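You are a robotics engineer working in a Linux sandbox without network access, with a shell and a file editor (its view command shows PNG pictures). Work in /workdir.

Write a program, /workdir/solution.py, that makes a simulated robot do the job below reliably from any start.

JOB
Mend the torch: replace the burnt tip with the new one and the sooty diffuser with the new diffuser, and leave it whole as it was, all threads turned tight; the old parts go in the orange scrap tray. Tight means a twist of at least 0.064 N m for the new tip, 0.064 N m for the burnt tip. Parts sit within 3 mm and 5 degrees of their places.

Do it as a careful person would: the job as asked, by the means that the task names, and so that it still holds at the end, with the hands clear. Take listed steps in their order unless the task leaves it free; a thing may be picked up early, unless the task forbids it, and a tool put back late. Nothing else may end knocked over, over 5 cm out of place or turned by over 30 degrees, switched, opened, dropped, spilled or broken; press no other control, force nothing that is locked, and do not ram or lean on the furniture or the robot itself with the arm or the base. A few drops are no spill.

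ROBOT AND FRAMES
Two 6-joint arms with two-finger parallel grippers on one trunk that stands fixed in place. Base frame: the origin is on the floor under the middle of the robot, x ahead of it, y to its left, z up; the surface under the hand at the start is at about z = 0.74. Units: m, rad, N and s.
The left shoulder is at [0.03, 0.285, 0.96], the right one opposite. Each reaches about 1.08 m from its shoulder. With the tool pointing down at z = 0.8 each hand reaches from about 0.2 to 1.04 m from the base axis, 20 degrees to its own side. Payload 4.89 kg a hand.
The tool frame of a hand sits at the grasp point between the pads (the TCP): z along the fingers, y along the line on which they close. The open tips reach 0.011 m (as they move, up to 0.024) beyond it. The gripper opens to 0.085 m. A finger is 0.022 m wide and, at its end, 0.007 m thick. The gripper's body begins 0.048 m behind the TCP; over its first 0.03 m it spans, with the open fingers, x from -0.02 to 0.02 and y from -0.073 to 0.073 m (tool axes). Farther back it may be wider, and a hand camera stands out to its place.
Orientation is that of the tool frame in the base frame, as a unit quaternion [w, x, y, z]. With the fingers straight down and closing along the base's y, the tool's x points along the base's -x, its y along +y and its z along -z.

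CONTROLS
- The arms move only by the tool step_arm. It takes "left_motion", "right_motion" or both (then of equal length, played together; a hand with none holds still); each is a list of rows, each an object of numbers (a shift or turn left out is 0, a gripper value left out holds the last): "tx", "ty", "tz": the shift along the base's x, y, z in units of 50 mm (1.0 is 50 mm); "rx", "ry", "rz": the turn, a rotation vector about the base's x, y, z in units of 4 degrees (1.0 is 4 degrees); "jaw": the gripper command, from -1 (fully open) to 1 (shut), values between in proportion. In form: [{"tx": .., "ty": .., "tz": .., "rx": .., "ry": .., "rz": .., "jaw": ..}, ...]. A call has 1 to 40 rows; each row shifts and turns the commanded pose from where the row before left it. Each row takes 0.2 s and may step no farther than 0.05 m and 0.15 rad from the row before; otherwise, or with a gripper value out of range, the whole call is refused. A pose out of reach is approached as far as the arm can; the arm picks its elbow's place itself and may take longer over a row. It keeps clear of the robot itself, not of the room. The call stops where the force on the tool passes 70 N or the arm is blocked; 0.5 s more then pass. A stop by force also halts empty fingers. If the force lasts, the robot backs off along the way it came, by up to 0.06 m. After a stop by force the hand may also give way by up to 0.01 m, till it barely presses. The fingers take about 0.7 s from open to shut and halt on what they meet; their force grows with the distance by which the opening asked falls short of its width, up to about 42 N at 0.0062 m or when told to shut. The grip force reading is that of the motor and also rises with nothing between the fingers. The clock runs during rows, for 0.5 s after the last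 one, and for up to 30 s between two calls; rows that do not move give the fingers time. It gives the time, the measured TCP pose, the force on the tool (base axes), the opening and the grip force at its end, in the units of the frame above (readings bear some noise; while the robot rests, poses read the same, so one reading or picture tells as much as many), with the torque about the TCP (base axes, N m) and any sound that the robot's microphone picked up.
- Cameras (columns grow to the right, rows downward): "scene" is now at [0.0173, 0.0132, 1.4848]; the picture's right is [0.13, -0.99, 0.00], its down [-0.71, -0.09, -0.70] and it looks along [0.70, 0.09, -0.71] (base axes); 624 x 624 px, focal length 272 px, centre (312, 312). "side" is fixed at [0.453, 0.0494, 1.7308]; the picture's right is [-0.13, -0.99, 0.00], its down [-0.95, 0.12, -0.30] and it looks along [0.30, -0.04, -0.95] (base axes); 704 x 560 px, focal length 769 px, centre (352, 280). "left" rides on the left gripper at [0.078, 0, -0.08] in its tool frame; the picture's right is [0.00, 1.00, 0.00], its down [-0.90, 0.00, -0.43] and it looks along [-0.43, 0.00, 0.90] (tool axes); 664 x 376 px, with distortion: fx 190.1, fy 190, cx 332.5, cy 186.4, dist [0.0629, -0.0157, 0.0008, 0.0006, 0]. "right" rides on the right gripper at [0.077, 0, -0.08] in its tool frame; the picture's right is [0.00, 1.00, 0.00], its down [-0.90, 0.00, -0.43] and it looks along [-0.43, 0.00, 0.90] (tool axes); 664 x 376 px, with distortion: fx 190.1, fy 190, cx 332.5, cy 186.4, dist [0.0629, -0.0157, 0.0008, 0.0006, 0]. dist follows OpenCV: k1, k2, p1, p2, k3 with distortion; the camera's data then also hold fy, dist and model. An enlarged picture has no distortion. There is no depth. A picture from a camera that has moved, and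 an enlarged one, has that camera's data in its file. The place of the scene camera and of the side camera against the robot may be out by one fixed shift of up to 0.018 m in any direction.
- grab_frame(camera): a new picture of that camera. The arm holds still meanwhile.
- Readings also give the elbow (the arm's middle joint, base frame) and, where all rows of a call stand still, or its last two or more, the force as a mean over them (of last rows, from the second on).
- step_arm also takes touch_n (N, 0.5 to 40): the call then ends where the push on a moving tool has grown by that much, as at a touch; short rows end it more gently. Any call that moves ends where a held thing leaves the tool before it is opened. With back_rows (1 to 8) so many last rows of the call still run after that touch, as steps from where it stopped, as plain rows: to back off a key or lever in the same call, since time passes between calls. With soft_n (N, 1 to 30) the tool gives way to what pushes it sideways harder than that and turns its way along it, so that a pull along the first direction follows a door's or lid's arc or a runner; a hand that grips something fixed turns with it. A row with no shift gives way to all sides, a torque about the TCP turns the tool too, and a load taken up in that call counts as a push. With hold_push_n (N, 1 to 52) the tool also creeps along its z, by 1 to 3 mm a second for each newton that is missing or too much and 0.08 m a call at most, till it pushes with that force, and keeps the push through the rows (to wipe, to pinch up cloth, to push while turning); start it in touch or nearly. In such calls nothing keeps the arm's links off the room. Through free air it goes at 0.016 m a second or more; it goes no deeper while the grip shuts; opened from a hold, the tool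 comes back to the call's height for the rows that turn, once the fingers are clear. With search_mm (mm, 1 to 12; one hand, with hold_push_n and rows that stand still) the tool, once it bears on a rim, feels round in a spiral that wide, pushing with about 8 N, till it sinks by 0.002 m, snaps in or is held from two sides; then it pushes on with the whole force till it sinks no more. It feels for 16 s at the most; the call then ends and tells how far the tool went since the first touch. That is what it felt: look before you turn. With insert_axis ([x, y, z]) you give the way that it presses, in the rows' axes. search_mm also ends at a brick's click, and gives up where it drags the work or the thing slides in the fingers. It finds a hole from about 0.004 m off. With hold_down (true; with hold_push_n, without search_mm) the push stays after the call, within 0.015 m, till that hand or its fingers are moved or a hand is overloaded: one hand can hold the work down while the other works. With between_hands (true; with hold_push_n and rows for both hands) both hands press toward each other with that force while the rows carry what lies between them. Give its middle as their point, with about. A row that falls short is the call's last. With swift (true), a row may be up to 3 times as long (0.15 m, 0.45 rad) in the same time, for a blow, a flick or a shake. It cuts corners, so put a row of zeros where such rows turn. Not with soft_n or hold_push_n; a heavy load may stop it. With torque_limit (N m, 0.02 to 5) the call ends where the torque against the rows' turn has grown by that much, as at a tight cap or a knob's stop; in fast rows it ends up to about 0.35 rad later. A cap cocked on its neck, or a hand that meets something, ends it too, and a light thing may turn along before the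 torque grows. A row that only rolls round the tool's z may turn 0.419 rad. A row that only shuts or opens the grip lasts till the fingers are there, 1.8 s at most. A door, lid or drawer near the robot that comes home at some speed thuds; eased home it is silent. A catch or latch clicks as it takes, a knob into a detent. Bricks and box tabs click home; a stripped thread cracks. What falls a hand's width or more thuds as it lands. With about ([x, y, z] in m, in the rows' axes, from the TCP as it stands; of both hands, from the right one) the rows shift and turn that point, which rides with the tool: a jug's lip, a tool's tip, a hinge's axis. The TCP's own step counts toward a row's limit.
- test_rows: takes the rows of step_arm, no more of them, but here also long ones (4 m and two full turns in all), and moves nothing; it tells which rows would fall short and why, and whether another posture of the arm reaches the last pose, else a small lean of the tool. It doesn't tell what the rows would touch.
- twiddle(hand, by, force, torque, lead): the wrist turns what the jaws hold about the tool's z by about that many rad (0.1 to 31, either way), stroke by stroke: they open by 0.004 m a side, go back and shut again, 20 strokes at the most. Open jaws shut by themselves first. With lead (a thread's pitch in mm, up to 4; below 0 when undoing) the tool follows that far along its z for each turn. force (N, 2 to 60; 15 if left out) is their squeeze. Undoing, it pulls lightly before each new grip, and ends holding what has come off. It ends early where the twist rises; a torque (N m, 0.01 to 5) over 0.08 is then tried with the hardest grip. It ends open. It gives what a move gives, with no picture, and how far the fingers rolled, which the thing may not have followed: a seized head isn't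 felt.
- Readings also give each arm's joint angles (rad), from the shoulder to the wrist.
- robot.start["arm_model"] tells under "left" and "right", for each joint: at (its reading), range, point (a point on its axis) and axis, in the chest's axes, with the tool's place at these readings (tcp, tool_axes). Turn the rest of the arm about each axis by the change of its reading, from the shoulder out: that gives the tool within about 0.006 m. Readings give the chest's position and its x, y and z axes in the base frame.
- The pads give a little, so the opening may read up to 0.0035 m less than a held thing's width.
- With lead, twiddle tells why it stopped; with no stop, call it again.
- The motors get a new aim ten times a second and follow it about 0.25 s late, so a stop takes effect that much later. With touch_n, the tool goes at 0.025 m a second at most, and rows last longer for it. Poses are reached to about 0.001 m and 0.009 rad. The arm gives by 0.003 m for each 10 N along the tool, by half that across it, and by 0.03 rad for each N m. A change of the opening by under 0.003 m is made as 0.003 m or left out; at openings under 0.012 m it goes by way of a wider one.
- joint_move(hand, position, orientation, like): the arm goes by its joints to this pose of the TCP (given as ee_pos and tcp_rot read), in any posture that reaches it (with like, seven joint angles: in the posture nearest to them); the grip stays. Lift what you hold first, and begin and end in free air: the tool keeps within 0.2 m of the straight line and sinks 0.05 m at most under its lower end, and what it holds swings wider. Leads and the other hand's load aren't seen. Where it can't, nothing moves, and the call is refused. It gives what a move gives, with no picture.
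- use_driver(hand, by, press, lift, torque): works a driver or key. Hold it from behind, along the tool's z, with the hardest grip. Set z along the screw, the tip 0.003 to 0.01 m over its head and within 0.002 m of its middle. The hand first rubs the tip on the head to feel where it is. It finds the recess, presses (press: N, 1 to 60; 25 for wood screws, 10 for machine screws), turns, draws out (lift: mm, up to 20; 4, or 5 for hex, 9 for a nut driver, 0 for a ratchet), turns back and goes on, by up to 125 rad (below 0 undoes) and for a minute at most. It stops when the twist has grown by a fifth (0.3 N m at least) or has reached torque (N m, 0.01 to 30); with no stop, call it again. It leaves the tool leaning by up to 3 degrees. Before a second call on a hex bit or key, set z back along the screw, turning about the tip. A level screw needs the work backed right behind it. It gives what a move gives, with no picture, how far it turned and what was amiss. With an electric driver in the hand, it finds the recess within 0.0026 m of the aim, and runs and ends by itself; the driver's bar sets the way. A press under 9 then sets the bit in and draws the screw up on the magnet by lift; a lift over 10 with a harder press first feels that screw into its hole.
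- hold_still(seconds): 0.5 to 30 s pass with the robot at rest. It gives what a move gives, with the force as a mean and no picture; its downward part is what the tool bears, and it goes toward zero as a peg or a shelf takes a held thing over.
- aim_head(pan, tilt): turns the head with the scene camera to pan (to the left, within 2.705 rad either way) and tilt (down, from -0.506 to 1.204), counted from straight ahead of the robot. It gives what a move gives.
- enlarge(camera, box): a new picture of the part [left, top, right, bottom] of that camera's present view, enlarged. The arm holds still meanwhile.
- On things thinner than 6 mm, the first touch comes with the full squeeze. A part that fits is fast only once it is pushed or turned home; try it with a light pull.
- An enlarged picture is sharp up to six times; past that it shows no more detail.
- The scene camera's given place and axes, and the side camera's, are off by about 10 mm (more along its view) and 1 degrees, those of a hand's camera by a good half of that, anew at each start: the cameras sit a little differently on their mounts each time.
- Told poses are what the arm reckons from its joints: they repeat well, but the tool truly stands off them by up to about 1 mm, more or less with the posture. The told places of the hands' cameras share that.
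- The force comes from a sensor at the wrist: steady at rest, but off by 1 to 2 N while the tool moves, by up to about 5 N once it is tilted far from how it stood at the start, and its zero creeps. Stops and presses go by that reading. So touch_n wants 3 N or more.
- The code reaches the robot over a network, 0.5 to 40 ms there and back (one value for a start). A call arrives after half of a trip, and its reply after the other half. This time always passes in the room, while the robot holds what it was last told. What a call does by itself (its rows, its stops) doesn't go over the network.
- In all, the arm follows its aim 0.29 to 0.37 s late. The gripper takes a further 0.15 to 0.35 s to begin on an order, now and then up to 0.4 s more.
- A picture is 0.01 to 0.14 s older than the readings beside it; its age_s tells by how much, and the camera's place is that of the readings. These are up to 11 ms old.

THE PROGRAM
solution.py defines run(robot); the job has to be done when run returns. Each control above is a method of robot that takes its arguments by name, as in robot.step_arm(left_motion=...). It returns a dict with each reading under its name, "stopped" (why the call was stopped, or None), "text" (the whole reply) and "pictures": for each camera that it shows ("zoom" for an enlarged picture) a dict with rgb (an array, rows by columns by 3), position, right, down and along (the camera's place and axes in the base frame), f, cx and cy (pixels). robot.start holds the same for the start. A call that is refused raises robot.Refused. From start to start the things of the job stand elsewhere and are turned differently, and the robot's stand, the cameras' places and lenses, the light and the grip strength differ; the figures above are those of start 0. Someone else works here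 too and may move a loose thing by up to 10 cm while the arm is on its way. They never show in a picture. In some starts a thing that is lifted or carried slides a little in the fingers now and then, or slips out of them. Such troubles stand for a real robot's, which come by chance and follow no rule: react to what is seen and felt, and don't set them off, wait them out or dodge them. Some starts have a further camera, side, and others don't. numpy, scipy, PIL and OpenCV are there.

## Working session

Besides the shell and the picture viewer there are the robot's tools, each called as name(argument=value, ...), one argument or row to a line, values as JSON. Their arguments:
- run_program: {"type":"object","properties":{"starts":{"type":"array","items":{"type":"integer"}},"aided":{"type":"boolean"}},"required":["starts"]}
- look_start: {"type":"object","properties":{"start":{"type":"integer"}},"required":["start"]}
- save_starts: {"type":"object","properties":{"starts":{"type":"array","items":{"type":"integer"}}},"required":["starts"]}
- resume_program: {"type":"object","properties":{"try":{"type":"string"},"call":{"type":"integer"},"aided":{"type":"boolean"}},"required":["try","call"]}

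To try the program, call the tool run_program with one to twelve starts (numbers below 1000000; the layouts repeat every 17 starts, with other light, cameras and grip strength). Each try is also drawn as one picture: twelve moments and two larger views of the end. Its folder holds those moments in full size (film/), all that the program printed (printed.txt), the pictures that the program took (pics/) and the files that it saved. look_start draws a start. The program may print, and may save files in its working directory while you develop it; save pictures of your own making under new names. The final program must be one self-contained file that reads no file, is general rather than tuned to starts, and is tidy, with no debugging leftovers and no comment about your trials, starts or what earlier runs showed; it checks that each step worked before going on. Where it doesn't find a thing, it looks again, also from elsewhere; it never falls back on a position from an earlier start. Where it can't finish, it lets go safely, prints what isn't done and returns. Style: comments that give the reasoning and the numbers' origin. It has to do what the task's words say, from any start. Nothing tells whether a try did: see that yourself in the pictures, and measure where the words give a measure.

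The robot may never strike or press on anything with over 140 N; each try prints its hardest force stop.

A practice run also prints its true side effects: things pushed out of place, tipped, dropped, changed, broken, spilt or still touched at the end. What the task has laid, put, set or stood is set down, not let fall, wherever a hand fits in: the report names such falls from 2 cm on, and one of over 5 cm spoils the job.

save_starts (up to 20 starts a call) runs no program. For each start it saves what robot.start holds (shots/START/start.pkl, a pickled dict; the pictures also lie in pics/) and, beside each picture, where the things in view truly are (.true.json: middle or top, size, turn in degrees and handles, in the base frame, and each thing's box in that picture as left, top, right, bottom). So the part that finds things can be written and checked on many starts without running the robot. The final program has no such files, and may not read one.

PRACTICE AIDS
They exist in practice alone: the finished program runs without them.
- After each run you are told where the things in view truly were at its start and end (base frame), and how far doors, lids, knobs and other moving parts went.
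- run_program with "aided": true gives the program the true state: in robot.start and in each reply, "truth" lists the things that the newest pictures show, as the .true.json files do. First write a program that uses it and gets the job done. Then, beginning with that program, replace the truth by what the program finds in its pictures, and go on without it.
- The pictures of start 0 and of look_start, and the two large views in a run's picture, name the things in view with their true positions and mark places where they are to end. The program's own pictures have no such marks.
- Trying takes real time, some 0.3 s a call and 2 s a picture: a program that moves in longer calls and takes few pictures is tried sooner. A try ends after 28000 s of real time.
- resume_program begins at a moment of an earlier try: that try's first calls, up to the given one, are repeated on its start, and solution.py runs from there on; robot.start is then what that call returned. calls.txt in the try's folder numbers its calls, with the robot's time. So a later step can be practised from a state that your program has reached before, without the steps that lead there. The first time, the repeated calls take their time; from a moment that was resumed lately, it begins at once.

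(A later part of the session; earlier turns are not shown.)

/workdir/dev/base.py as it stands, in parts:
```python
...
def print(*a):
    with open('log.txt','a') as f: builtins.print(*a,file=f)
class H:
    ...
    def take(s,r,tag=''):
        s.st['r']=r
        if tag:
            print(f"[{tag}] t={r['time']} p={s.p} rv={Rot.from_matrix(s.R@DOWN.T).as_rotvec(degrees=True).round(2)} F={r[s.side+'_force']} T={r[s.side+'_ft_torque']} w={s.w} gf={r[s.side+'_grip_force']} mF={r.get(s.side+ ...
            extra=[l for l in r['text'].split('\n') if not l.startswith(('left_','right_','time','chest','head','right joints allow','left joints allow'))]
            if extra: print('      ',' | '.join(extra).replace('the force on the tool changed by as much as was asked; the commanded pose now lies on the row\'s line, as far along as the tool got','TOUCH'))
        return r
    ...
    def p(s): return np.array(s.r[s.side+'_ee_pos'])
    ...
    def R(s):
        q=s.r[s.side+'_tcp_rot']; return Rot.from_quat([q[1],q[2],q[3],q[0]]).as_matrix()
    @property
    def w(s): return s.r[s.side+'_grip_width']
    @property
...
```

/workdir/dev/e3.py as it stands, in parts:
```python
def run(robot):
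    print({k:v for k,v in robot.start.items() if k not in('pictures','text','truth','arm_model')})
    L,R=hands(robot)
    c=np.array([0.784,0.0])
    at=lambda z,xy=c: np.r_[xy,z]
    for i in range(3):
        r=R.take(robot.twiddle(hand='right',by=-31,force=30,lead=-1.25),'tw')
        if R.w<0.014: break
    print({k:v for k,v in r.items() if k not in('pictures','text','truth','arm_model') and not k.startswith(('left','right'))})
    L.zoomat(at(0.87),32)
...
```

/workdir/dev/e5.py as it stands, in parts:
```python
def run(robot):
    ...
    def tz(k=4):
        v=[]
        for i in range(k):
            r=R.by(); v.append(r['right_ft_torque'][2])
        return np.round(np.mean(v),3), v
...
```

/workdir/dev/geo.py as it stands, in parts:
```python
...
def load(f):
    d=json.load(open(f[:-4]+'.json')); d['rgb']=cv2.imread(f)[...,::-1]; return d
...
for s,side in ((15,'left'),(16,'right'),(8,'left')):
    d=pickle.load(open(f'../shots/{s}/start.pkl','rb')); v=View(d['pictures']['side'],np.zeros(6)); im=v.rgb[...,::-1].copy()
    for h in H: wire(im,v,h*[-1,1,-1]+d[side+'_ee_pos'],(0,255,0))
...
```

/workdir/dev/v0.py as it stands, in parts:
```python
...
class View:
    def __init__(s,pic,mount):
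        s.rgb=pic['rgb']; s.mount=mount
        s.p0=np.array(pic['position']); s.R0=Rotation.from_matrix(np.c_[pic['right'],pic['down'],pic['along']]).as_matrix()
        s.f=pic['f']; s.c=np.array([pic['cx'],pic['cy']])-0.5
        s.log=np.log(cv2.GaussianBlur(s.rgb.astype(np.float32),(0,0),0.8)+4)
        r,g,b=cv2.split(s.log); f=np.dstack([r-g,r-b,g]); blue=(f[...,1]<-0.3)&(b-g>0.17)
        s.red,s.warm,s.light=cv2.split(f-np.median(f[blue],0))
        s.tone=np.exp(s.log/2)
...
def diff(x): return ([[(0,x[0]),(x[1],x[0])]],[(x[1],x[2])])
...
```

View /workdir/pics/m.png

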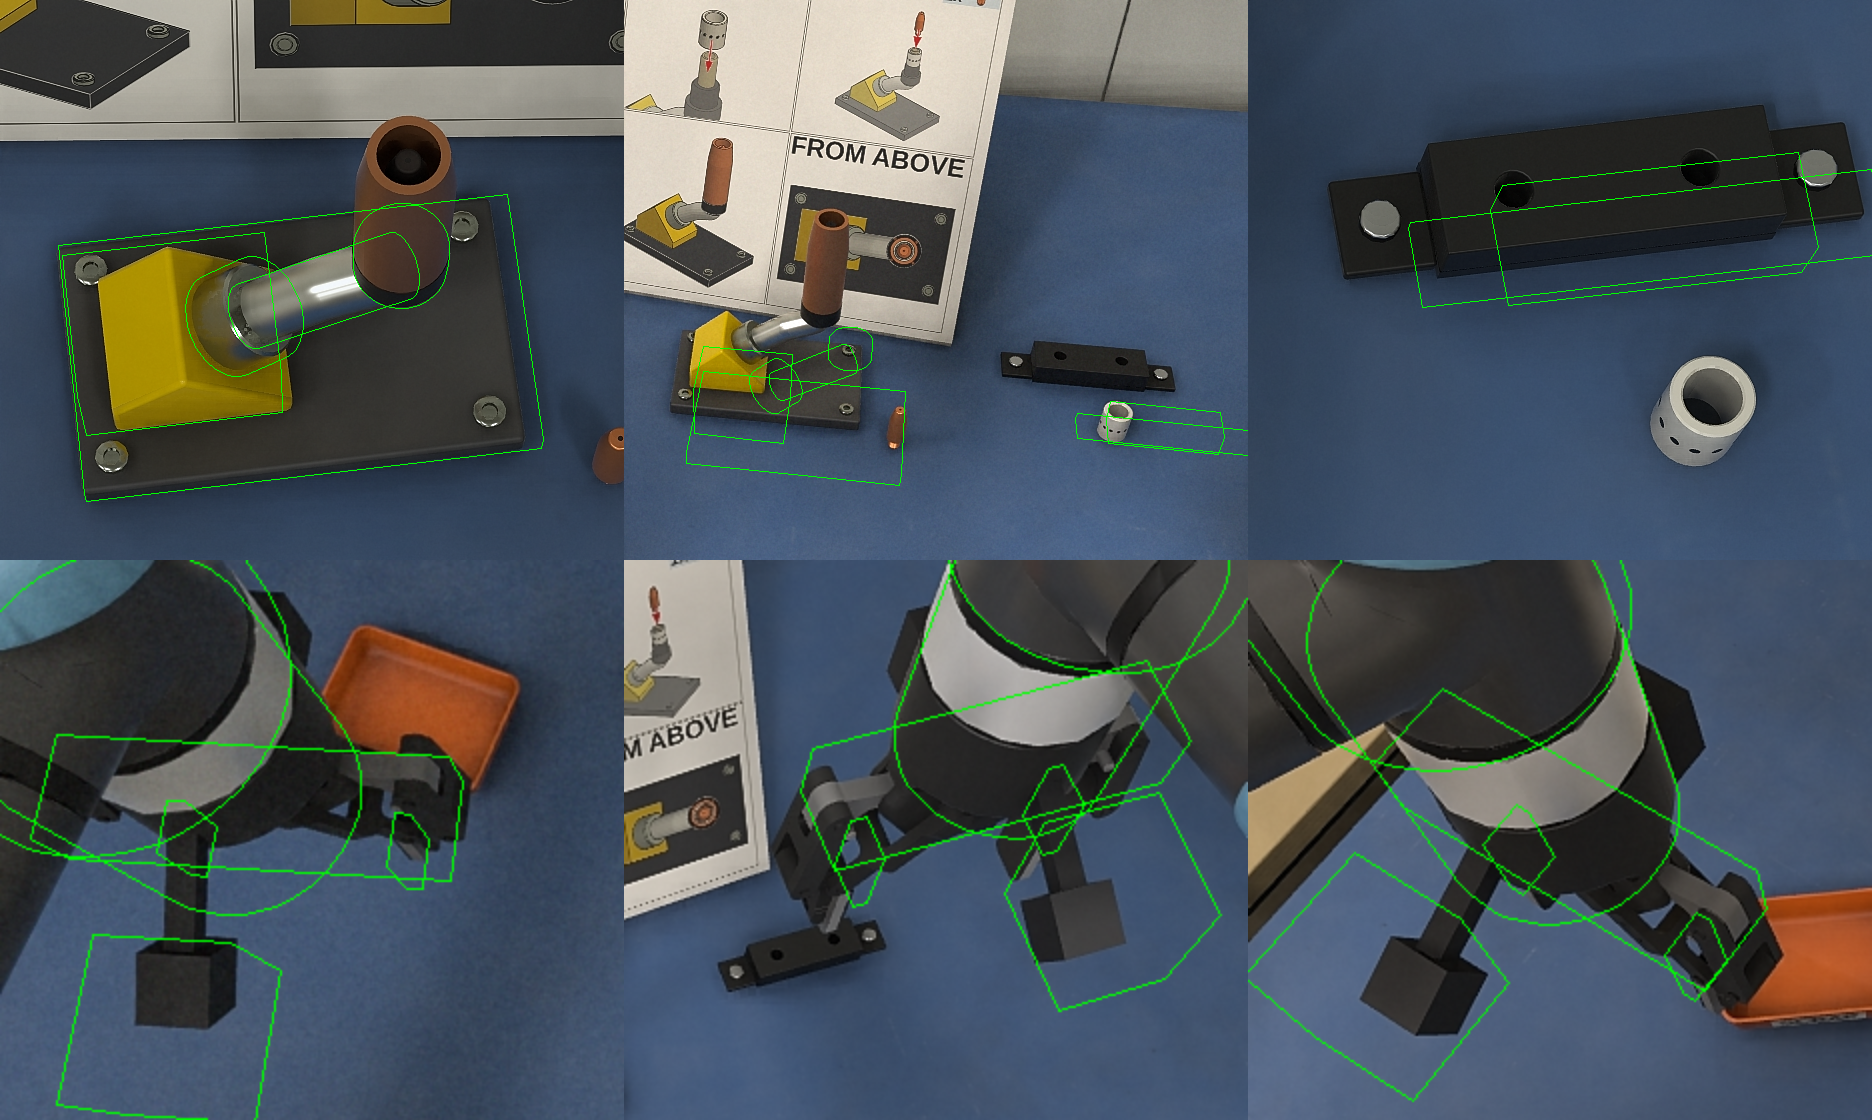

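```bash
mkdir -p /workdir/dev/src; cd /workdir/dev; cat > src/1_shapes.py <<'EOF'
"""Mend a welding torch: new diffuser, new tip, old parts into the scrap tray.

The order is the leaflet's, first backwards and then forwards: pull the nozzle off,
unscrew the tip, lift the diffuser off its post; slip the new diffuser on, screw the
new tip in, press the nozzle on till it clicks.

Only the sizes and colours of the things are known beforehand.  Where they are is
found by laying their outlines over the pictures of a hand's camera, and every step
is checked in a new picture, so that a part that was moved or has slipped out of the
fingers is simply sought and taken up again, however it lies.
"""
import itertools

import cv2
import numpy as np
from scipy.spatial.transform import Rotation

MM = 0.001
DEG = np.pi / 180
UP = np.array([0.0, 0.0, 1.0])
TABLE_ROUGHLY = 0.74        # from the robot's data; a touch on the nozzle refines it


class Setback(Exception):
    """A step did not work; it may after a new look."""


# ------------------------------------------------------------------------ geometry

def length(v):
    return np.linalg.norm(v, axis=-1)


def unit(v):
    return np.asarray(v) / np.maximum(length(v), 1e-12)[..., None]


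def turn(rotation_vector):
    return Rotation.from_rotvec(rotation_vector).as_matrix()


def turn_between(before, after):
    return Rotation.from_matrix(after @ before.T).as_rotvec()


def level(angle):
    """The horizontal direction at this angle from the base's x."""
    return np.array([np.cos(angle), np.sin(angle), 0.0])


def bearing(v):
    return np.arctan2(v[1], v[0])


def wrap(angle):
    return (angle + np.pi) % (2 * np.pi) - np.pi


def ramp(x, zero, one):
    """A soft threshold: 0 at `zero`, 1 at `one`."""
    return np.clip((x - zero) / (one - zero), 0, 1)


def at_height(point, z):
    return np.array([point[0], point[1], z])


def axes_along(z):
    """Axes with the given z and a horizontal y."""
    y = level(bearing(z) + np.pi / 2)
    return np.column_stack([np.cross(y, z), y, z])


def tool_axes(yaw, tilt=0.0):
    """The fingers close horizontally and the camera looks toward `yaw`.  A positive
    tilt swings the fingertips that way too, which brings the camera lower."""
    return turn(yaw * UP) @ turn([0, np.pi - tilt, 0])


class Pose:
    """A frame: origin p and axes R.  `pose @ x` maps points or a pose out of it."""

    def __init__(self, p, R=np.eye(3)):
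        self.p, self.R = np.array(p, float), R
        self.axis = R[:, 2]

    def __matmul__(self, other):
        if isinstance(other, Pose):
            return Pose(self @ other.p, self.R @ other.R)
        return self.p + np.asarray(other) @ self.R.T

    def inverse(self):
        return Pose(-self.p @ self.R, self.R.T)

    def shifted(self, by):
        return Pose(self.p + by, self.R)


def circle(z, radius, count=72):
    angles = np.linspace(0, 2 * np.pi, count, endpoint=False)
    return np.column_stack([radius * np.cos(angles), radius * np.sin(angles), np.full(count, z)])


class Solid:
    """A box, or a cylinder about its own z, that the hands have to keep clear of."""

    def __init__(self, pose, half, is_round=False):
        self.pose, self.half, self.is_round = pose, np.array(half, float), is_round

    def placed(self, pose):
        return Solid(pose @ self.pose, self.half, self.is_round)

    def distance(self, points):
        """From the points to the surface; negative inside."""
        q = np.abs((points - self.pose.p) @ self.pose.R)
        if self.is_round:
            q = np.column_stack([length(q[:, :2]), q[:, 2]]) - self.half[1:]
        else:
            q = q - self.half
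        return length(np.maximum(q, 0)) + np.minimum(q.max(axis=1), 0)

    def corners(self):
        if self.is_round:
            radius, end = self.half[1:]
            return self.pose @ np.vstack([circle(-end, radius, 16), circle(end, radius, 16)])
        return self.pose @ (np.array(list(itertools.product((-1, 1), repeat=3))) * self.half)


def box(low, high):
    """The box between two corners given in mm."""
    low, high = np.array(low) * MM, np.array(high) * MM
    return Solid(Pose((low + high) / 2), (high - low) / 2)


def rod(start, end, radius):
    """The cylinder between two points given in mm."""
    start, end, radius = np.array(start) * MM, np.array(end) * MM, radius * MM
    return Solid(Pose((start + end) / 2, axes_along(unit(end - start))),
                 (radius, radius, length(end - start) / 2), is_round=True)


# -------------------------------------------------------------------------- things
# All sizes are in mm and were measured in enlarged pictures from several sides.

class Shape:
    """How a thing looks: a colour (a method of View), convex pieces (sets of points)
    whose union gives its outline, and the mouths of its bore (circles)."""

    def __init__(self, name, colour, pieces, mouths=()):
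        self.name, self.colour, self.pieces, self.mouths = name, colour, pieces, mouths


class Part(Shape):
    """A turned part of the torch.  Its frame sits in its middle, with z from foot to top.

    profiles: (height over the foot, radius) along each convex piece
    bore:     radii of the bore at the foot and at the top
    seat:     height of the foot over the table when the part is in its place
    entry:    height of the foot at which it is just free of the rest of the torch
    bare:     how much of a standing part stays below the fingertips
    waist:    where a lying part is gripped, so that the fingers clear the table
              when it is stood up
    """

    def __init__(self, name, colour, profiles, bore, seat, entry, bare, waist):
        rings = np.vstack(profiles) * MM
        self.length, self.radius = rings.max(axis=0)
        self.seat, self.entry, self.bare, self.waist = np.array([seat, entry, bare, waist]) * MM
        end = self.length / 2
        super().__init__(
            name, colour,
            [np.vstack([circle(z * MM - end, r * MM) for z, r in piece]) for piece in profiles],
            [circle(z, r * MM) for z, r in zip((-end, end), bore)])
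        self.foot = -end * UP
        self.solid = Solid(Pose((0, 0, 0)), (self.radius, self.radius, end), is_round=True)
        self.skin = np.vstack([circle(z - end, np.interp(z, *rings.T), 12)
                               for z in np.linspace(0, self.length, 9)])


# The tip: a threaded stub of 9 mm, then the body and its cone.
TIP_SIZES = dict(profiles=[[(0, 3.2), (2, 3.8), (9, 3.8)], [(9, 6), (27, 6), (37, 3.45)]],
                 bore=(), seat=116, entry=125, bare=11, waist=20)
DIFFUSER_SIZES = dict(profiles=[[(0, 9.3), (0.6, 9.8), (21.4, 9.8), (22, 9.3)]],
                      bore=(6.8, 6.8), seat=101, entry=125, bare=6, waist=17)
NOZZLE = Part("nozzle", "copper", profiles=[[(0, 13.7), (49, 13.7), (72, 11.25)]],
              bore=(11.2, 8.5), seat=85, entry=153, bare=22, waist=32)
BURNT_TIP = Part("burnt tip", "black", **TIP_SIZES)
NEW_TIP = Part("new tip", "copper", **TIP_SIZES)
SOOTY_DIFFUSER = Part("sooty diffuser", "sooty", **DIFFUSER_SIZES)
NEW_DIFFUSER = Part("new diffuser", "white", **DIFFUSER_SIZES)

# The torch's frame lies on the table under the nozzle, with x toward the yellow bracket.
PLATE = box((-34, -40, 0), (100, 40, 10))
BRACKET_MIDDLE = np.array([69, 0, 32]) * MM
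TORCH_SOLIDS = [
    box((35, -22, 10), (92, 22, 28)), box((50, -22, 28), (90, 22, 54)),     # bracket
    rod((52, 0, 34), (40, 0, 46), 16), rod((45, 0, 40), (0, 0, 70), 10),    # neck
    rod((0, 0, 70), (0, 0, 85), 13.7), rod((0, 0, 85), (0, 0, 101), 10.7),  # insulator
    rod((0, 0, 101), (0, 0, 125), 6.5)]                                     # brass post

BLOCK_SOLIDS = [box((-40, -14, 0), (40, 14, 16)), box((-62, -12, 0), (62, 12, 4))]
BLOCK = Shape("block", "black", [solid.corners() for solid in BLOCK_SOLIDS])

TRAY_FLOOR = 4 * MM
TRAY_SOLIDS = [box((-67, -47, 0), (67, -40, 30)), box((-67, 40, 0), (67, 47, 30)),
               box((-67, -47, 0), (-60, 47, 30)), box((60, -47, 0), (67, 47, 30))]
TRAY = Shape("tray", "orange", [np.vstack([
    circle(z * MM, radius * MM, 24) + (x * MM, y * MM, 0)
    for z, radius in ((0, 8), (30, 12)) for x in (-54, 54) for y in (-34, 34)])])

# The leaflet is an A3 card that leans back by 30 degrees on a prop.  Its frame lies in
# the middle of its lower edge, with x toward the back.
LEAFLET_SOLIDS = [box((0, -211, 0), (6, 211, 304)).placed(Pose((0, 0, 0), turn([0, 30 * DEG, 0]))),
                  box((80, -211, 0), (195, 211, 140))]


EOF
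cat > src/2_vision.py <<'EOF'
# -------------------------------------------------------------------------- vision

class Camera:
    """What is learnt about one camera during the job."""

    def __init__(self):
        self.mount = np.zeros(6)    # shift and turn from its told place, in its own axes
        self.calibrated = False
        self.table_colour = None


class View:
    """An enlarged, hence undistorted, picture.

    Colours are logarithms of ratios to the blue table top, which cancels the light and
    the camera's cast: `red` is red over green, `warm` red over blue, `light` green.
    Any grey has red 0.25 and warm 0.55; each threshold lies midway between the colour
    sought and its nearest neighbour on the bench.
    """

    def __init__(self, picture, camera):
        self.camera = camera
        self.picture = picture  # DEV
        axes = np.column_stack([picture[k] for k in ("right", "down", "along")])
        self.told = Pose(picture["position"], Rotation.from_matrix(axes).as_matrix())
        self.focal = picture["f"]
        self.centre = np.array([picture["cx"], picture["cy"]]) - 0.5
        smooth = cv2.GaussianBlur(picture["rgb"].astype(np.float32), (0, 0), 0.8) + 4
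        self.tone = np.sqrt(smooth)         # evens out the grain between dark and bright
        r, g, b = cv2.split(np.log(smooth))
        colours = np.dstack([r - g, r - b, g])
        blue = (b - r > 0.3) & (b - g > 0.17)
        if blue.mean() > 0.15:
            camera.table_colour = np.median(colours[blue], axis=0)
        if camera.table_colour is None:
            raise Setback("the table is not in view")
        self.red, self.warm, self.light = cv2.split(colours - camera.table_colour)
        self.usable = np.ones(g.shape, np.uint8)

    def table(self):
        return ramp(self.warm, 0.35, 0.2) * ramp(self.light, -0.9, -0.7)

    def copper(self):               # red 0.6 to 0.85; yellow and brass have 0.4
        return ramp(self.red, 0.40, 0.54) * (1 - self.yellow())

    def orange(self):               # red 0.9 and more
        return ramp(self.red, 0.55, 0.75)

    def yellow(self):               # green over blue 1.8; copper has 1.0 at most
        return ramp(self.warm - self.red, 1.0, 1.3) * ramp(self.red, 0.7, 0.6)

    def white(self):
        return ramp(self.warm, 0.25, 0.4) * ramp(self.warm, 1.1, 0.9) * ramp(self.light, -0.05, 0.25)

    def black(self):                # a shadow on the table is dark too, but stays blue
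        return ramp(self.light, -0.4, -0.7) * ramp(self.warm, 0.1, 0.25)

    def sooty(self):
        return (ramp(self.red, 0.24, 0.33) * ramp(self.warm, 1.2, 1.0)
                * ramp(self.light, -0.95, -0.75) * ramp(self.light, 0.45, 0.25))

    def likeness(self, shape):
        """How well each pixel has the shape's colour, from 0 to 1."""
        return getattr(self, shape.colour)() * self.usable

    def pose(self, mount=None):
        mount = self.camera.mount if mount is None else mount
        return self.told @ Pose(mount[:3], turn(mount[3:]))

    def project(self, points, mount=None):
        q = self.pose(mount).inverse() @ points
        return self.centre + self.focal * q[..., :2] / np.maximum(q[..., 2:], 5 * MM)

    def on_plane(self, pixels, z):
        """Where the rays through the pixels reach the height z."""
        eye = self.pose()
        flat = (np.asarray(pixels, float) - self.centre) / self.focal
        rays = flat @ eye.R[:, :2].T + eye.axis
        return eye.p + rays * (z - eye.p[2]) / np.minimum(rays[..., 2:], -1e-3)

    def scale(self, point):
        """Pixels per metre at that point."""
        eye = self.pose()
        return self.focal / max((point - eye.p) @ eye.axis, 5 * MM)

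    def sample(self, image, pixels):
        pixels = np.atleast_3d(pixels.T).T.astype(np.float32) if pixels.ndim < 3 else pixels.astype(np.float32)
        return cv2.remap(image, pixels[..., 0], pixels[..., 1], cv2.INTER_LINEAR)

    def silhouette(self, pieces):
        mask = np.zeros_like(self.usable)
        for piece in pieces:
            cv2.fillConvexPoly(mask, cv2.convexHull(np.int32(self.project(piece).round())), 1)
        return mask

    def ignore(self, pieces, margin):
        """Leave out what these convex pieces cover, and `margin` pixels around."""
        self.usable &= 1 - cv2.dilate(self.silhouette(pieces), disc(margin))


def disc(radius):
    return cv2.getStructuringElement(cv2.MORPH_ELLIPSE, (2 * int(radius) + 1,) * 2)


def blobs(likeness, smallest):
    """The patches of a likeness as masks, the largest first."""
    mask = cv2.morphologyEx(np.uint8(likeness > 0.5), cv2.MORPH_CLOSE, disc(1))
    _, labels, stats, _ = cv2.connectedComponentsWithStats(mask)
    areas = stats[1:, cv2.CC_STAT_AREA]
    return (np.uint8(labels == i + 1) for i in np.argsort(-areas) if areas[i] >= smallest)


def pixels_of(mask):
    return np.argwhere(mask)[:, ::-1]


def around(mask, width):
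    return cv2.dilate(mask, disc(width)) > mask


def open_mouths(view, shape, pose):
    """The mouths of the bore that the camera looks into."""
    toward_eye = unit(pose.inverse() @ view.pose().p)
    return [mouth for mouth in shape.mouths if toward_eye[2] * np.sign(mouth[0, 2]) > 0.3]


def match(view, likeness, shape, pose, reach):
    """Slide the shape's silhouette up to `reach` pixels.  Gives the best score and its
    shift; the score is 1 if the colour fills the silhouette and ends at its border."""
    pixels = [view.project(pose @ piece) for piece in shape.pieces]
    rim = int(np.clip(2 * MM * view.scale(pose.p), 2, 10))
    corner = np.int32(np.vstack(pixels).min(axis=0)) - rim - 1
    size = np.int32(np.vstack(pixels).max(axis=0)) + rim + 2 - corner
    if size.max() > 2 * max(likeness.shape):
        return 0.0, np.zeros(2)
    inside = np.zeros(size[::-1], np.uint8)
    for piece in pixels:
        cv2.fillConvexPoly(inside, cv2.convexHull(np.int32((piece - corner).round())), 1)
    outside = around(inside, rim)
    for mouth in open_mouths(view, shape, pose):
        cv2.fillConvexPoly(inside, np.int32((view.project(pose @ mouth) - corner).round()), 0)
    template = np.float32(inside / max(inside.sum(), 1) - 0.8 * outside / outside.sum())
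    window = cv2.warpAffine(np.float32(likeness), np.column_stack([np.eye(2), reach - corner]),
                            tuple(size + 2 * reach), flags=cv2.INTER_NEAREST)
    _, score, _, best = cv2.minMaxLoc(cv2.matchTemplate(window, template, cv2.TM_CCORR))
    return score, np.array(best) - reach


def outline(view, shape, pose):
    """Points along the edges that the view shows: in the shape's frame, as pixels, their
    normals in the picture (away from the material), and whether they border the bore."""
    loops = [(piece, False) for piece in shape.pieces]
    loops += [(mouth, True) for mouth in open_mouths(view, shape, pose)]
    hulls = [cv2.convexHull(np.float32(view.project(pose @ piece))) for piece in shape.pieces]
    found = []
    for number, (points, is_mouth) in enumerate(loops):
        pixels = view.project(pose @ points)
        order = cv2.convexHull(np.float32(pixels), returnPoints=False)[:, 0]
        order = np.append(order, order[0])
        sides = np.diff(pixels[order], axis=0)
        run = np.append(0, np.cumsum(length(sides)))
        stops = np.arange(0, run[-1], min(5, run[-1] / 24) + 1e-6)
        points = np.column_stack([np.interp(stops, run, c) for c in points[order].T])
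        spots = view.project(pose @ points)
        normals = unit(sides[np.searchsorted(run, stops, "right") - 1])[:, ::-1] * (1, -1)
        outward = np.sign(np.sum((spots - pixels.mean(axis=0)) * normals, axis=1))
        normals *= outward[:, None] * (-1 if is_mouth else 1)
        others = [] if is_mouth else hulls[:number] + hulls[number + 1:]
        seen = np.array([all(cv2.pointPolygonTest(hull, tuple(spot), True) < -2 for hull in others)
                         for spot in spots], bool)
        found.append((points[seen], spots[seen], normals[seen], np.full(seen.sum(), is_mouth)))
    return [np.concatenate(column) for column in zip(*found)]


def nearest_edges(view, likeness, spots, normals, is_mouth, reach):
    """How far along each normal the picture's edge lies, and whether there is one.
    An outer edge has the thing's colour on its inner side; a bore is darker than its rim."""
    steps = np.arange(-reach - 3, reach + 3.1, 0.5)
    lines = spots[:, None] + steps[None, :, None] * normals[:, None]
    tone, like = view.sample(view.tone, lines), view.sample(np.float32(likeness), lines)
    steps = steps[6:-6]
    change = tone[:, 8:-4] - tone[:, 4:-8]                  # across 2 pixels
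    strength = length(change)
    outer = np.sqrt(strength) * (0.1 + like[:, :-12]) * (1.2 - like[:, 12:])
    inner = np.sqrt(np.maximum(-change.sum(axis=2), 0))
    merit = np.where(is_mouth[:, None], inner, outer) * np.exp(-0.5 * (steps / reach) ** 2)
    before, here, after = strength[:, :-2], strength[:, 1:-1], strength[:, 2:]
    merit = merit[:, 1:-1] * ((here > before) & (here >= after))
    best = np.arange(len(spots)), merit.argmax(axis=1)
    peak = 0.25 * (before - after)[best] / np.minimum((before - 2 * here + after)[best], -1e-6)
    in_picture = ((spots > reach + 3) & (spots < np.array(likeness.shape[::-1]) - reach - 4)).all(axis=1)
    return steps[1:-1][best[1]] + np.clip(peak, -0.25, 0.25), (merit[best] > 0.3) & in_picture


class Fit:
    """The pose at which a shape's outline lies on the edges in all the views.

    The pose may leave `guess` by about `shift` and `lean` (each one number, or one per
    axis of the guess).  With `calibrate`, the camera's mount is fitted along with it.
    `reach` is how far off, in metres, the guess may look in a picture.  `score` is the
    worst match among the views, `sharp` the share of the outline that has its edge.
    """

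    MOUNT_DOUBT = np.repeat([6 * MM, 0.6 * DEG], 3)     # from the robot's data
    EDGE_REACH = (12, 12, 6, 6, 3, 3, 2)                # pixels, round by round
    WORTH = 12      # a view's edges share their errors: they count as this many readings

    def __init__(self, views, shape, guess, shift, lean=0.0, reach=10 * MM, calibrate=False):
        self.views, self.shape, self.guess = views, shape, guess
        self.likenesses = [view.likeness(shape) for view in views]
        self.camera = views[0].camera
        self.doubt = np.concatenate([np.broadcast_to(shift, 3), np.broadcast_to(lean, 3),
                                     self.MOUNT_DOUBT * calibrate])
        self.values = np.append(np.zeros(6), self.camera.mount)
        self.pose = guess
        for coarse_reach in (reach, reach / 2) if reach else ():
            self.improve(self.coarse_targets(coarse_reach), tolerance=100)
        for edge_reach in self.EDGE_REACH:
            targets = self.edge_targets(edge_reach)
            self.improve(targets, tolerance=edge_reach / 3)
        self.sharp = np.mean(np.concatenate([found for *_, found in targets]))
        self.score = min(match(view, likeness, shape, self.pose, 1)[0]
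                         for view, likeness in zip(views, self.likenesses))

    def pose_for(self, values):
        return self.guess @ Pose(values[:3], turn(values[3:6]))

    def coarse_targets(self, reach):
        targets = []
        for view, likeness in zip(self.views, self.likenesses):
            points, spots, normals, is_mouth = outline(view, self.shape, self.pose)
            pixels = int(min(reach * view.scale(self.pose.p), 330)) + 1
            _, shift = match(view, likeness, self.shape, self.pose, pixels)
            targets.append((points, spots + shift, normals, ~is_mouth))
        return targets

    def edge_targets(self, reach):
        targets = []
        for view, likeness in zip(self.views, self.likenesses):
            points, spots, normals, is_mouth = outline(view, self.shape, self.pose)
            offsets, found = nearest_edges(view, likeness, spots, normals, is_mouth, reach)
            targets.append((points, spots + offsets[:, None] * normals, normals, found))
        return targets

    def improve(self, targets, tolerance):
        """Gauss-Newton steps in which edges beyond `tolerance` pixels count little."""
        def misses(values):
            pose = self.pose_for(values)
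            return np.concatenate([
                np.sum((view.project(pose @ points, values[6:]) - goals) * normals, axis=1)
                for view, (points, goals, normals, _) in zip(self.views, targets)])

        free = np.flatnonzero(self.doubt)
        nudges = np.diag(self.doubt)[free]
        shares = np.concatenate([found * self.WORTH / len(found) for *_, found in targets])
        noise = np.clip(tolerance, 1, 6)
        for _ in range(3):
            miss = misses(self.values)
            weights = shares / (1 + (miss / tolerance) ** 2) / noise ** 2
            slopes = np.array([(misses(self.values + 0.01 * nudge) - miss) / 0.01 for nudge in nudges])
            step = np.linalg.solve(slopes * weights @ slopes.T + np.eye(len(free)),
                                   slopes @ (weights * miss) + self.values[free] / self.doubt[free])
            self.values = self.values - np.clip(step, -3, 3) @ nudges
        self.pose = self.pose_for(self.values)
        self.camera.mount = self.values[6:]

    def is_good(self):
        return self.score > 0.45 and self.sharp > 0.45


def find_bracket(view, table_z):
    """The middle of the torch's yellow bracket, or None.  The leaflet shows yellow ones
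    too, but only the real one has the table around it."""
    best, most = None, 0.15
    table = view.table()
    for blob in blobs(view.yellow(), 30):
        middle = view.on_plane(pixels_of(blob).mean(axis=0), table_z + BRACKET_MIDDLE[2])
        scale = view.scale(middle)
        if 25 * MM < np.sqrt(blob.sum()) / scale < 75 * MM:         # it looks about 48 mm square
            share = table[around(blob, 35 * MM * scale)].mean()
            if share > most:
                best, most = middle, share
    return best


def find_torch(views, table_z):
    """The torch's frame to about a centimetre, by the last of the views, or None.  It is
    turned about the bracket till the nozzle covers copper in all of them."""
    brackets = [find_bracket(view, table_z) for view in views]
    if any(bracket is None for bracket in brackets):
        return None
    coppers = [view.copper() for view in views]

    def frame(bracket, yaw):
        return Pose(bracket, turn(yaw * UP)) @ Pose(-BRACKET_MIDDLE)

    def score(yaw):
        return np.mean([match(view, copper, NOZZLE, seated(frame(bracket, yaw), NOZZLE),
                              int(6 * MM * view.scale(bracket)))[0]
                        for view, copper, bracket in zip(views, coppers, brackets)])

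    yaw = max(np.arange(0, 360, 5) * DEG, key=score)
    return frame(brackets[-1], yaw) if score(yaw) > 0.25 else None


def seated(torch, part, raised=0.0):
    """The pose of a part in its place on the torch, or so much above it."""
    return torch @ Pose((part.seat + raised) * UP - part.foot)


def find_leaflet(view, table_z):
    """The leaflet's frame, or None.  Its lower edge is the long straight border that
    has white above it and the table below, and is as long as the card is wide."""
    paper = cv2.morphologyEx(np.uint8(view.white() > 0.5), cv2.MORPH_CLOSE, disc(2))
    table = view.table()
    best, least = None, 0.1
    for contour in cv2.findContours(paper, cv2.RETR_EXTERNAL, cv2.CHAIN_APPROX_NONE)[0]:
        border = contour[:, 0]
        border = border[view.sample(table, border + (0, 4))[0] > 0.5]
        points = view.on_plane(border, table_z)[:, :2]
        for _ in range(5):
            if len(points) < 40:
                break
            ends = points[np.linspace(0, len(points) - 1, 30).astype(int)]
            on_line = max((np.abs((points - a) @ (unit(b - a)[::-1] * (1, -1))) < 4 * MM
                           for a, b in itertools.combinations(ends, 2) if length(b - a) > 0), key=np.sum)
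            edge, points = points[on_line], points[~on_line]
            along = np.linalg.svd(edge - edge.mean(axis=0), full_matrices=False)[2][0]
            run = (edge - edge.mean(axis=0)) @ along
            middle = edge.mean(axis=0) + along * (run.min() + run.max()) / 2
            back = along[::-1] * (1, -1)
            facing = back @ unit(middle - view.pose().p[:2])
            misfit = abs(np.ptp(run) - 2 * LEAFLET_SOLIDS[0].half[1])
            if misfit < least and abs(facing) > 0.7:
                best = Pose(at_height(middle, table_z), turn(bearing(back * facing) * UP))
                least = misfit
    return best


def find_oblong(view, shape, table_z):
    """The fit of the tray or the block to a patch of its colour and size, or None."""
    size = np.ptp(np.vstack(shape.pieces), axis=0)
    for blob in itertools.islice(blobs(view.likeness(shape), 100), 6):
        points = view.on_plane(pixels_of(blob), table_z + size[2] / 2)[:, :2]
        middle, sides, angle = cv2.minAreaRect(np.float32(points))
        if 0.6 < max(sides) / size[0] < 1.5 and 0.6 < min(sides) / size[1] < 2:
            yaw = (angle + 90 * (sides[1] > sides[0])) * DEG
            fit = Fit([view], shape, Pose(at_height(middle, table_z), turn(yaw * UP)),
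                      shift=(20 * MM, 20 * MM, 0), lean=(0, 0, 15 * DEG))
            if fit.is_good():
                return fit
    return None


EOF
cat > src/3_arm.py <<'EOF'
# ---------------------------------------------------------------------------- arms

OPEN = 85 * MM
FINGERTIP = 24.4 * MM       # beyond the TCP, once the fingers are half shut or more
FINGER_HALF = 11 * MM       # half a finger's width
TOUCH = 4.0                 # N; the force reads up to 2 N off while the tool moves


def fingertip(width):
    """The fingers swing on links of 57 mm, so they draw back as they open."""
    return FINGERTIP - 57 * MM + np.sqrt((57 * MM) ** 2 - (width / 2 - 5.5 * MM) ** 2)


def finger_pieces(width):
    """The fingers and their links as convex sets of points in the tool's frame."""
    inner, end = width / 2 / MM, fingertip(width) / MM
    pad = box((-11, inner, end - 38), (11, inner + 7, end)).corners()
    back = box((-11, inner, end - 45), (11, inner + 14, end - 4)).corners()
    links = np.vstack([box((-20, inner, end - 50), (20, inner + 26, end - 36)).corners(),
                       box((-20, 0, -60), (20, 75, -42)).corners()])
    return [piece * (1, side, 1) for piece in (pad, back, links) for side in (-1, 1)]


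def hand_balls(width):
    """The hand as balls (x, y, z, radius) in the tool's frame: true to size at the
    fingertips, a few mm generous farther back."""
    inner, end = width / 2 / MM, fingertip(width) / MM
    finger = [(x, inner + y, end, 0) for x in (-11, -5.5, 0, 5.5, 11) for y in (0, 7)]
    for x, back in itertools.product((-7.5, 0, 7.5), (4, 10, 16, 23, 30)):
        finger += [(x, inner + 3.5, end - back, 3.5), (x, inner + 10, end - back - 4, 4)]
    for x, share in itertools.product((-9, 9), (0, 0.33, 0.67, 1)):
        z = end - 48 + share * (-10 - end)
        finger += [(x, inner + 14 + share * (y - inner - 14), z, 13) for y in (15, 62)]
    finger += [(0, y, -68, 22) for y in (10, 30, 52)]
    body = [(0, 0, z, radius) for z, radius in ((-108, 41), (-130, 46), (-155, 46), (-180, 46),
                                                (-215, 55), (-260, 60))]
    body += [(84, 0, -92, 27), (55, 0, -100, 14), (-45, 0, -130, 24)]   # camera, its stalk, plug
    return np.vstack([finger, np.array(finger) * (1, -1, 1, 1), body]) * MM


class Arm:
    """One arm with its gripper and camera."""

    def __init__(self, robot, side):
        self.robot, self.side = robot, side
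        self.camera = Camera()
        self.lens = robot.start["pictures"][side]
        self.held = None            # the part in the fingers ...
        self.in_hand = None         # ... and its pose in the tool's frame
        self.heard = ""
        self.read(robot.start)
        self.aim = self.pose        # rows count from the commanded pose, so it is tracked
        self.eye = self.pose.inverse() @ Pose(
            self.lens["position"], np.column_stack([self.lens[k] for k in ("right", "down", "along")]))

        model = robot.start["arm_model"][side]
        base, shoulder, _, elbow, forearm_end, wrist, hand = np.array(model["point"])
        hinge = np.array(model["axis"][1]) * np.sign(np.cross(UP, hand - base) @ model["axis"][1])
        self.base = base + robot.start["chest position"]
        self.sideways = (hand - base) @ hinge       # of the hand, out of the arm's plane
        self.upper_arm = length(np.cross(elbow - shoulder, hinge))
        self.forearm = length(np.cross(forearm_end - elbow, hinge))
        self.wrist_link = abs((hand - wrist) @ model["axis"][5])
        self.hand_link = abs((wrist - model["tcp"]) @ model["axis"][6])
        self.roll_range = model["range"][6][1]

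    def read(self, reply):
        """Take in a reply's readings, and notice if the held part is gone."""
        w, x, y, z = reply[self.side + "_tcp_rot"]
        self.pose = Pose(reply[self.side + "_ee_pos"], Rotation.from_quat([x, y, z, w]).as_matrix())
        self.width = reply[self.side + "_grip_width"]
        self.force = np.array(reply.get(self.side + "_mean force", reply[self.side + "_force"]))
        self.twist = reply[self.side + "_ft_torque"][2]
        self.heard += str(reply.get("heard", ""))
        trace(self, reply)  # DEV
        if self.held and self.width < 2 * self.held.radius - 6 * MM:    # the pads give by 3.5 mm
            part, self.held, self.aim = self.held, None, self.pose
            raise Slipped(part, (self.pose @ self.in_hand).p)

    # What the arm can do.

    def ahead(self, point):
        """The yaw at which the wrist is in the middle of its roll over that point."""
        out = (point - self.base)[:2]
        return bearing(out) - np.arcsin(np.clip(self.sideways / length(out), -1, 1))

    def angles(self, pose):
        """A pose's yaw, counted within the wrist's roll, and its tilt."""
        ahead = self.ahead(pose.p)
        return (ahead + wrap(bearing(pose.R[:, 1]) - np.pi / 2 - ahead),
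                np.arctan2(-pose.R[2, 0], -pose.R[2, 2]))

    def links(self, pose):
        """Balls along the wrist and the forearm at that pose; None if it is out of reach."""
        hand = pose.p - self.hand_link * pose.axis
        hinge = level(self.ahead(hand) + np.pi / 2)
        outward = unit(np.cross(pose.axis, hinge))
        wrist = hand - self.wrist_link * outward
        forearm_end = wrist - self.sideways * hinge
        span = length(forearm_end - self.base)
        roll = np.arccos(np.clip(-outward @ pose.R[:, 0], -1, 1))
        if not 0.3 < span < self.upper_arm + self.forearm - 4 * MM or roll > self.roll_range - 0.15:
            return None
        inward = unit(self.base - forearm_end)
        rise = np.arccos((span ** 2 + self.forearm ** 2 - self.upper_arm ** 2) / (2 * span * self.forearm))
        to_elbow = np.cos(rise) * inward + np.sin(rise) * np.cross(hinge, inward)
        centres = [wrist, (wrist + forearm_end) / 2] + [forearm_end + s * to_elbow for s in (0, 0.08, 0.16)]
        return np.column_stack([centres, np.full(len(centres), 65 * MM)])

    def reaches(self, pose):
        return self.links(pose) is not None

    def within_reach(self, pose):
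        """The pose, drawn toward the shoulder as far as it takes."""
        inward = -level(bearing(pose.p - self.base))
        return next((near for near in (pose.shifted(s * inward) for s in np.arange(0, 0.5, 5 * MM))
                     if self.reaches(near)), pose)

    def upright(self, point, roll=0.0):
        """The pose with the fingers straight down at that point."""
        return Pose(point, tool_axes(self.ahead(point) + roll))

    def line(self, start, goal, shares):
        """Poses on the straight way; the wrist rolls the way round that its stops allow."""
        first, last = np.array(self.angles(start)), np.array(self.angles(goal))
        return [Pose(start.p + s * (goal.p - start.p), tool_axes(*(first + s * (last - first))))
                for s in shares]

    # Moving.

    def rows(self, poses):
        rows = []
        for before, after in zip([self.aim] + poses, poses):
            steps = np.append((after.p - before.p) / (50 * MM), turn_between(before.R, after.R) / (4 * DEG))
            rows.append(dict(zip(("tx", "ty", "tz", "rx", "ry", "rz"), map(float, steps))))
        return rows

    def follow(self, poses, **options):
        """Pass through the poses, one a row.  Tells whether something stopped the arm."""
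        for first in range(0, len(poses), 40):
            batch = poses[first:first + 40]
            reply = self.robot.step_arm(**{self.side + "_motion": self.rows(batch)}, **options)
            self.aim = batch[-1]
            self.read(reply)
            if length(turn_between(self.aim.R, self.pose.R)) > 1.5 * DEG:
                self.aim = self.pose
                return True
            if reply["stopped"]:
                self.aim = Pose(self.pose.p, self.aim.R)
                return True
        return False

    def move(self, *corners, step=45 * MM):
        """Go through free air, easing in and out of each leg, and come to rest: the arm
        follows 0.35 s late, and a picture is up to 0.14 s older than its readings."""
        poses, start = [], self.aim
        for goal in corners:
            swing = length(np.subtract(self.angles(goal), self.angles(start)))
            count = int(np.pi / 2 * max(length(goal.p - start.p) / step, swing / 0.13)) + 1
            poses += self.line(start, goal, (1 - np.cos(np.arange(1, count + 1) * np.pi / count)) / 2)
            start = goal
        if self.follow(poses + poses[-1:] * 2) or length(self.pose.p - self.aim.p) > 5 * MM:
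            self.aim = self.pose
            self.rest()
            raise Setback("the %s arm was held up on its way" % self.side)

    def rest(self, rows=2):
        self.follow([self.aim] * rows)

    def settle(self, goal):
        """Take out what the joints' friction leaves of the last millimetre."""
        for _ in range(3):
            miss = goal.p - self.pose.p
            if length(miss[:2]) < 0.3 * MM and abs(miss[2]) < 0.6 * MM:
                break
            self.follow([self.aim.shifted(0.8 * miss)] * 3)

    def feel(self, shift, step=2 * MM, force=TOUCH):
        """Go straight by `step` a row till the force is met.  Tells whether it was."""
        start, count = self.aim, int(length(shift) / step) + 1
        met = self.follow([start.shifted(shift * (i + 1) / count) for i in range(count)], touch_n=force)
        if met:     # the commanded pose stays on its line, as far along as the tool got
            self.aim = Pose(start.p + unit(shift) * ((self.pose.p - start.p) @ unit(shift)), self.aim.R)
        return met

    def set_fingers(self, width):
        if width == 0 or abs(width - self.width) > 3 * MM:      # smaller changes aren't made
            jaw = float(np.clip(1 - 2 * width / OPEN, -1, 1))
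            self.read(self.robot.step_arm(**{self.side + "_motion": [{"jaw": jaw}]}))

    def take(self, part, pose, across):
        """Shut the fingers on the part at that pose, where it is `across` wide."""
        self.set_fingers(0)
        if not -4 * MM < self.width - across < 2 * MM:
            self.set_fingers(max(across, self.width) + 12 * MM)
            raise Setback("the fingers did not close on the " + part.name)
        in_hand = self.pose.inverse() @ pose
        self.held, self.in_hand = part, Pose(in_hand.p * (1, 0, 1), in_hand.R)     # the pads centre it

    def let_go(self):
        """Open a little; gives the pose in which the part is left."""
        self.held, pose = None, self.pose @ self.in_hand
        self.set_fingers(self.width + 10 * MM)
        return pose

    def twiddle(self, angle, pitch, **options):
        """Turn a thread.  Gives how far the fingers rolled and whether that ended early."""
        reply = self.robot.twiddle(hand=self.side, by=angle, lead=float(np.sign(angle) * pitch / MM), **options)
        self.read(reply)
        self.aim = self.pose
        return abs(reply.get("fingers rolled", 0.0)), bool(reply["stopped"])

    # Looking.

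    def enlarge(self, middle, zoom):
        height, width = self.lens["rgb"].shape[:2]
        half = np.array([width, height]) / (2 * zoom)
        middle = np.clip(middle, half, (width, height) - half)
        corners = [int(round(c)) for c in (*(middle - half), *(middle + half))]
        reply = self.robot.enlarge(camera=self.side, box=corners)
        trace(None, reply)  # DEV
        view = View(reply["pictures"]["zoom"], self.camera)
        if self.camera.calibrated:
            view.ignore([self.pose @ piece for piece in finger_pieces(self.width)], 1)
        return view

    def look(self, point, zoom):
        """A picture with that point in its middle."""
        q = (self.pose @ self.eye).inverse() @ point
        return self.enlarge((self.lens["cx"], self.lens["cy"]) + self.lens["f"] * q[:2] / q[2], zoom)


class Slipped(Setback):
    """The held part has left the fingers near that point."""

    def __init__(self, part, point):
        super().__init__("the %s slipped out of the fingers" % part.name)
        self.part, self.point = part, point


EOF
cat > t1.py <<'EOF'
import pickle,sys,time
exec(open('src/1_shapes.py').read()+open('src/2_vision.py').read())
np.set_printoptions(precision=3,suppress=True,linewidth=200)
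for s in (0,8,9,11,16,2):
    D,T=pickle.load(open(f'../runs/008_start{s}/data.pkl','rb'))
    t0=time.time()
    h=View(D[0]['pic'],Camera()); v=View(D[1]['pic'],Camera())
    a=find_torch([h],.74); b=find_torch([h,v],.74); l=find_leaflet(h,.74); tr=find_oblong(h,TRAY,.74); bl=find_oblong(h,BLOCK,.74)
    f=lambda p:None if p is None else (p.p[:2],round(bearing(p.R[:,0])/DEG))
    print(s,T['torch nozzle']['centre'][:2],f(a),f(b),'leaf',f(l and l@Pose([.0965,0,0])),T['leaflet']['centre'][:2],T['leaflet']['yaw']+90)
    print('   tray',tr and (f(tr.pose),round(tr.score,2),round(tr.sharp,2)),T['orange scrap tray']['centre'][:2],T['orange scrap tray']['yaw'],'block',bl and (f(bl.pose),round(bl.score,2),round(bl.sharp,2)),round(time.time()-t0,1))
EOF
python3 t1.py | sed 's/array//g; s/np.float64//g'
```

```text
0 [0.784, 0.0] (([ 0.749, -0.021]), 105) (([ 0.782, -0.007]), 100) leaf (([ 1.248, -0.402]), -2) [0.957, 0.096] -7.0
   tray ((([0.617, 0.217]), 111), 0.74, (0.9)) [0.652, 0.236] -69.0 block ((([0.215, 0.359]), 61), 0.5, (0.67)) 0.2
8 [0.684, -0.05] (([ 0.677, -0.051]), 95) (([ 0.681, -0.055]), 95) leaf (([0.922, 0.013]), -13) [0.918, 0.01] -13.0
   tray ((([0.632, 0.168]), 128), 0.76, (0.78)) [0.628, 0.165] -52.0 block ((([ 0.72 , -0.248]), 90), 0.61, (0.72)) 0.2
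9 [0.784, 0.0] (([0.81 , 0.035]), 100) (([ 0.785, -0.007]), 100) leaf None [1.041, 0.054] 0.0
   tray ((([0.667, 0.263]), 117), 0.72, (0.62)) [0.639, 0.214] -63.0 block ((([0.241, 0.403]), 62), 0.48, (0.48)) 0.2
11 [0.784, -0.05] (([ 0.773, -0.053]), 95) (([ 0.785, -0.053]), 95) leaf None [1.031, -0.074] -4.0
   tray ((([0.705, 0.145]), 93), 0.66, (0.72)) [0.701, 0.142] -85.0 block ((([0.228, 0.358]), 61), 0.49, (0.57)) 0.2
16 [0.684, -0.05] (([ 0.673, -0.039]), 105) (([ 0.701, -0.045]), 105) leaf None [0.878, -0.035] 4.0
   tray ((([0.603, 0.227]), 62), 0.89, (0.85)) [0.611, 0.218] -118.0 block ((([ 0.703, -0.233]), 90), 0.59, (0.78)) 0.2
2 [0.834, -0.05] (([ 0.85 , -0.072]), 100) (([ 0.838, -0.049]), 100) leaf None [1.095, 0.073] 7.0
   tray ((([0.687, 0.103]), 107), 0.71, (0.77)) [0.67, 0.119] -73.0 block ((([ 0.898, -0.275]), 91), 0.61, (0.94)) 0.2
```

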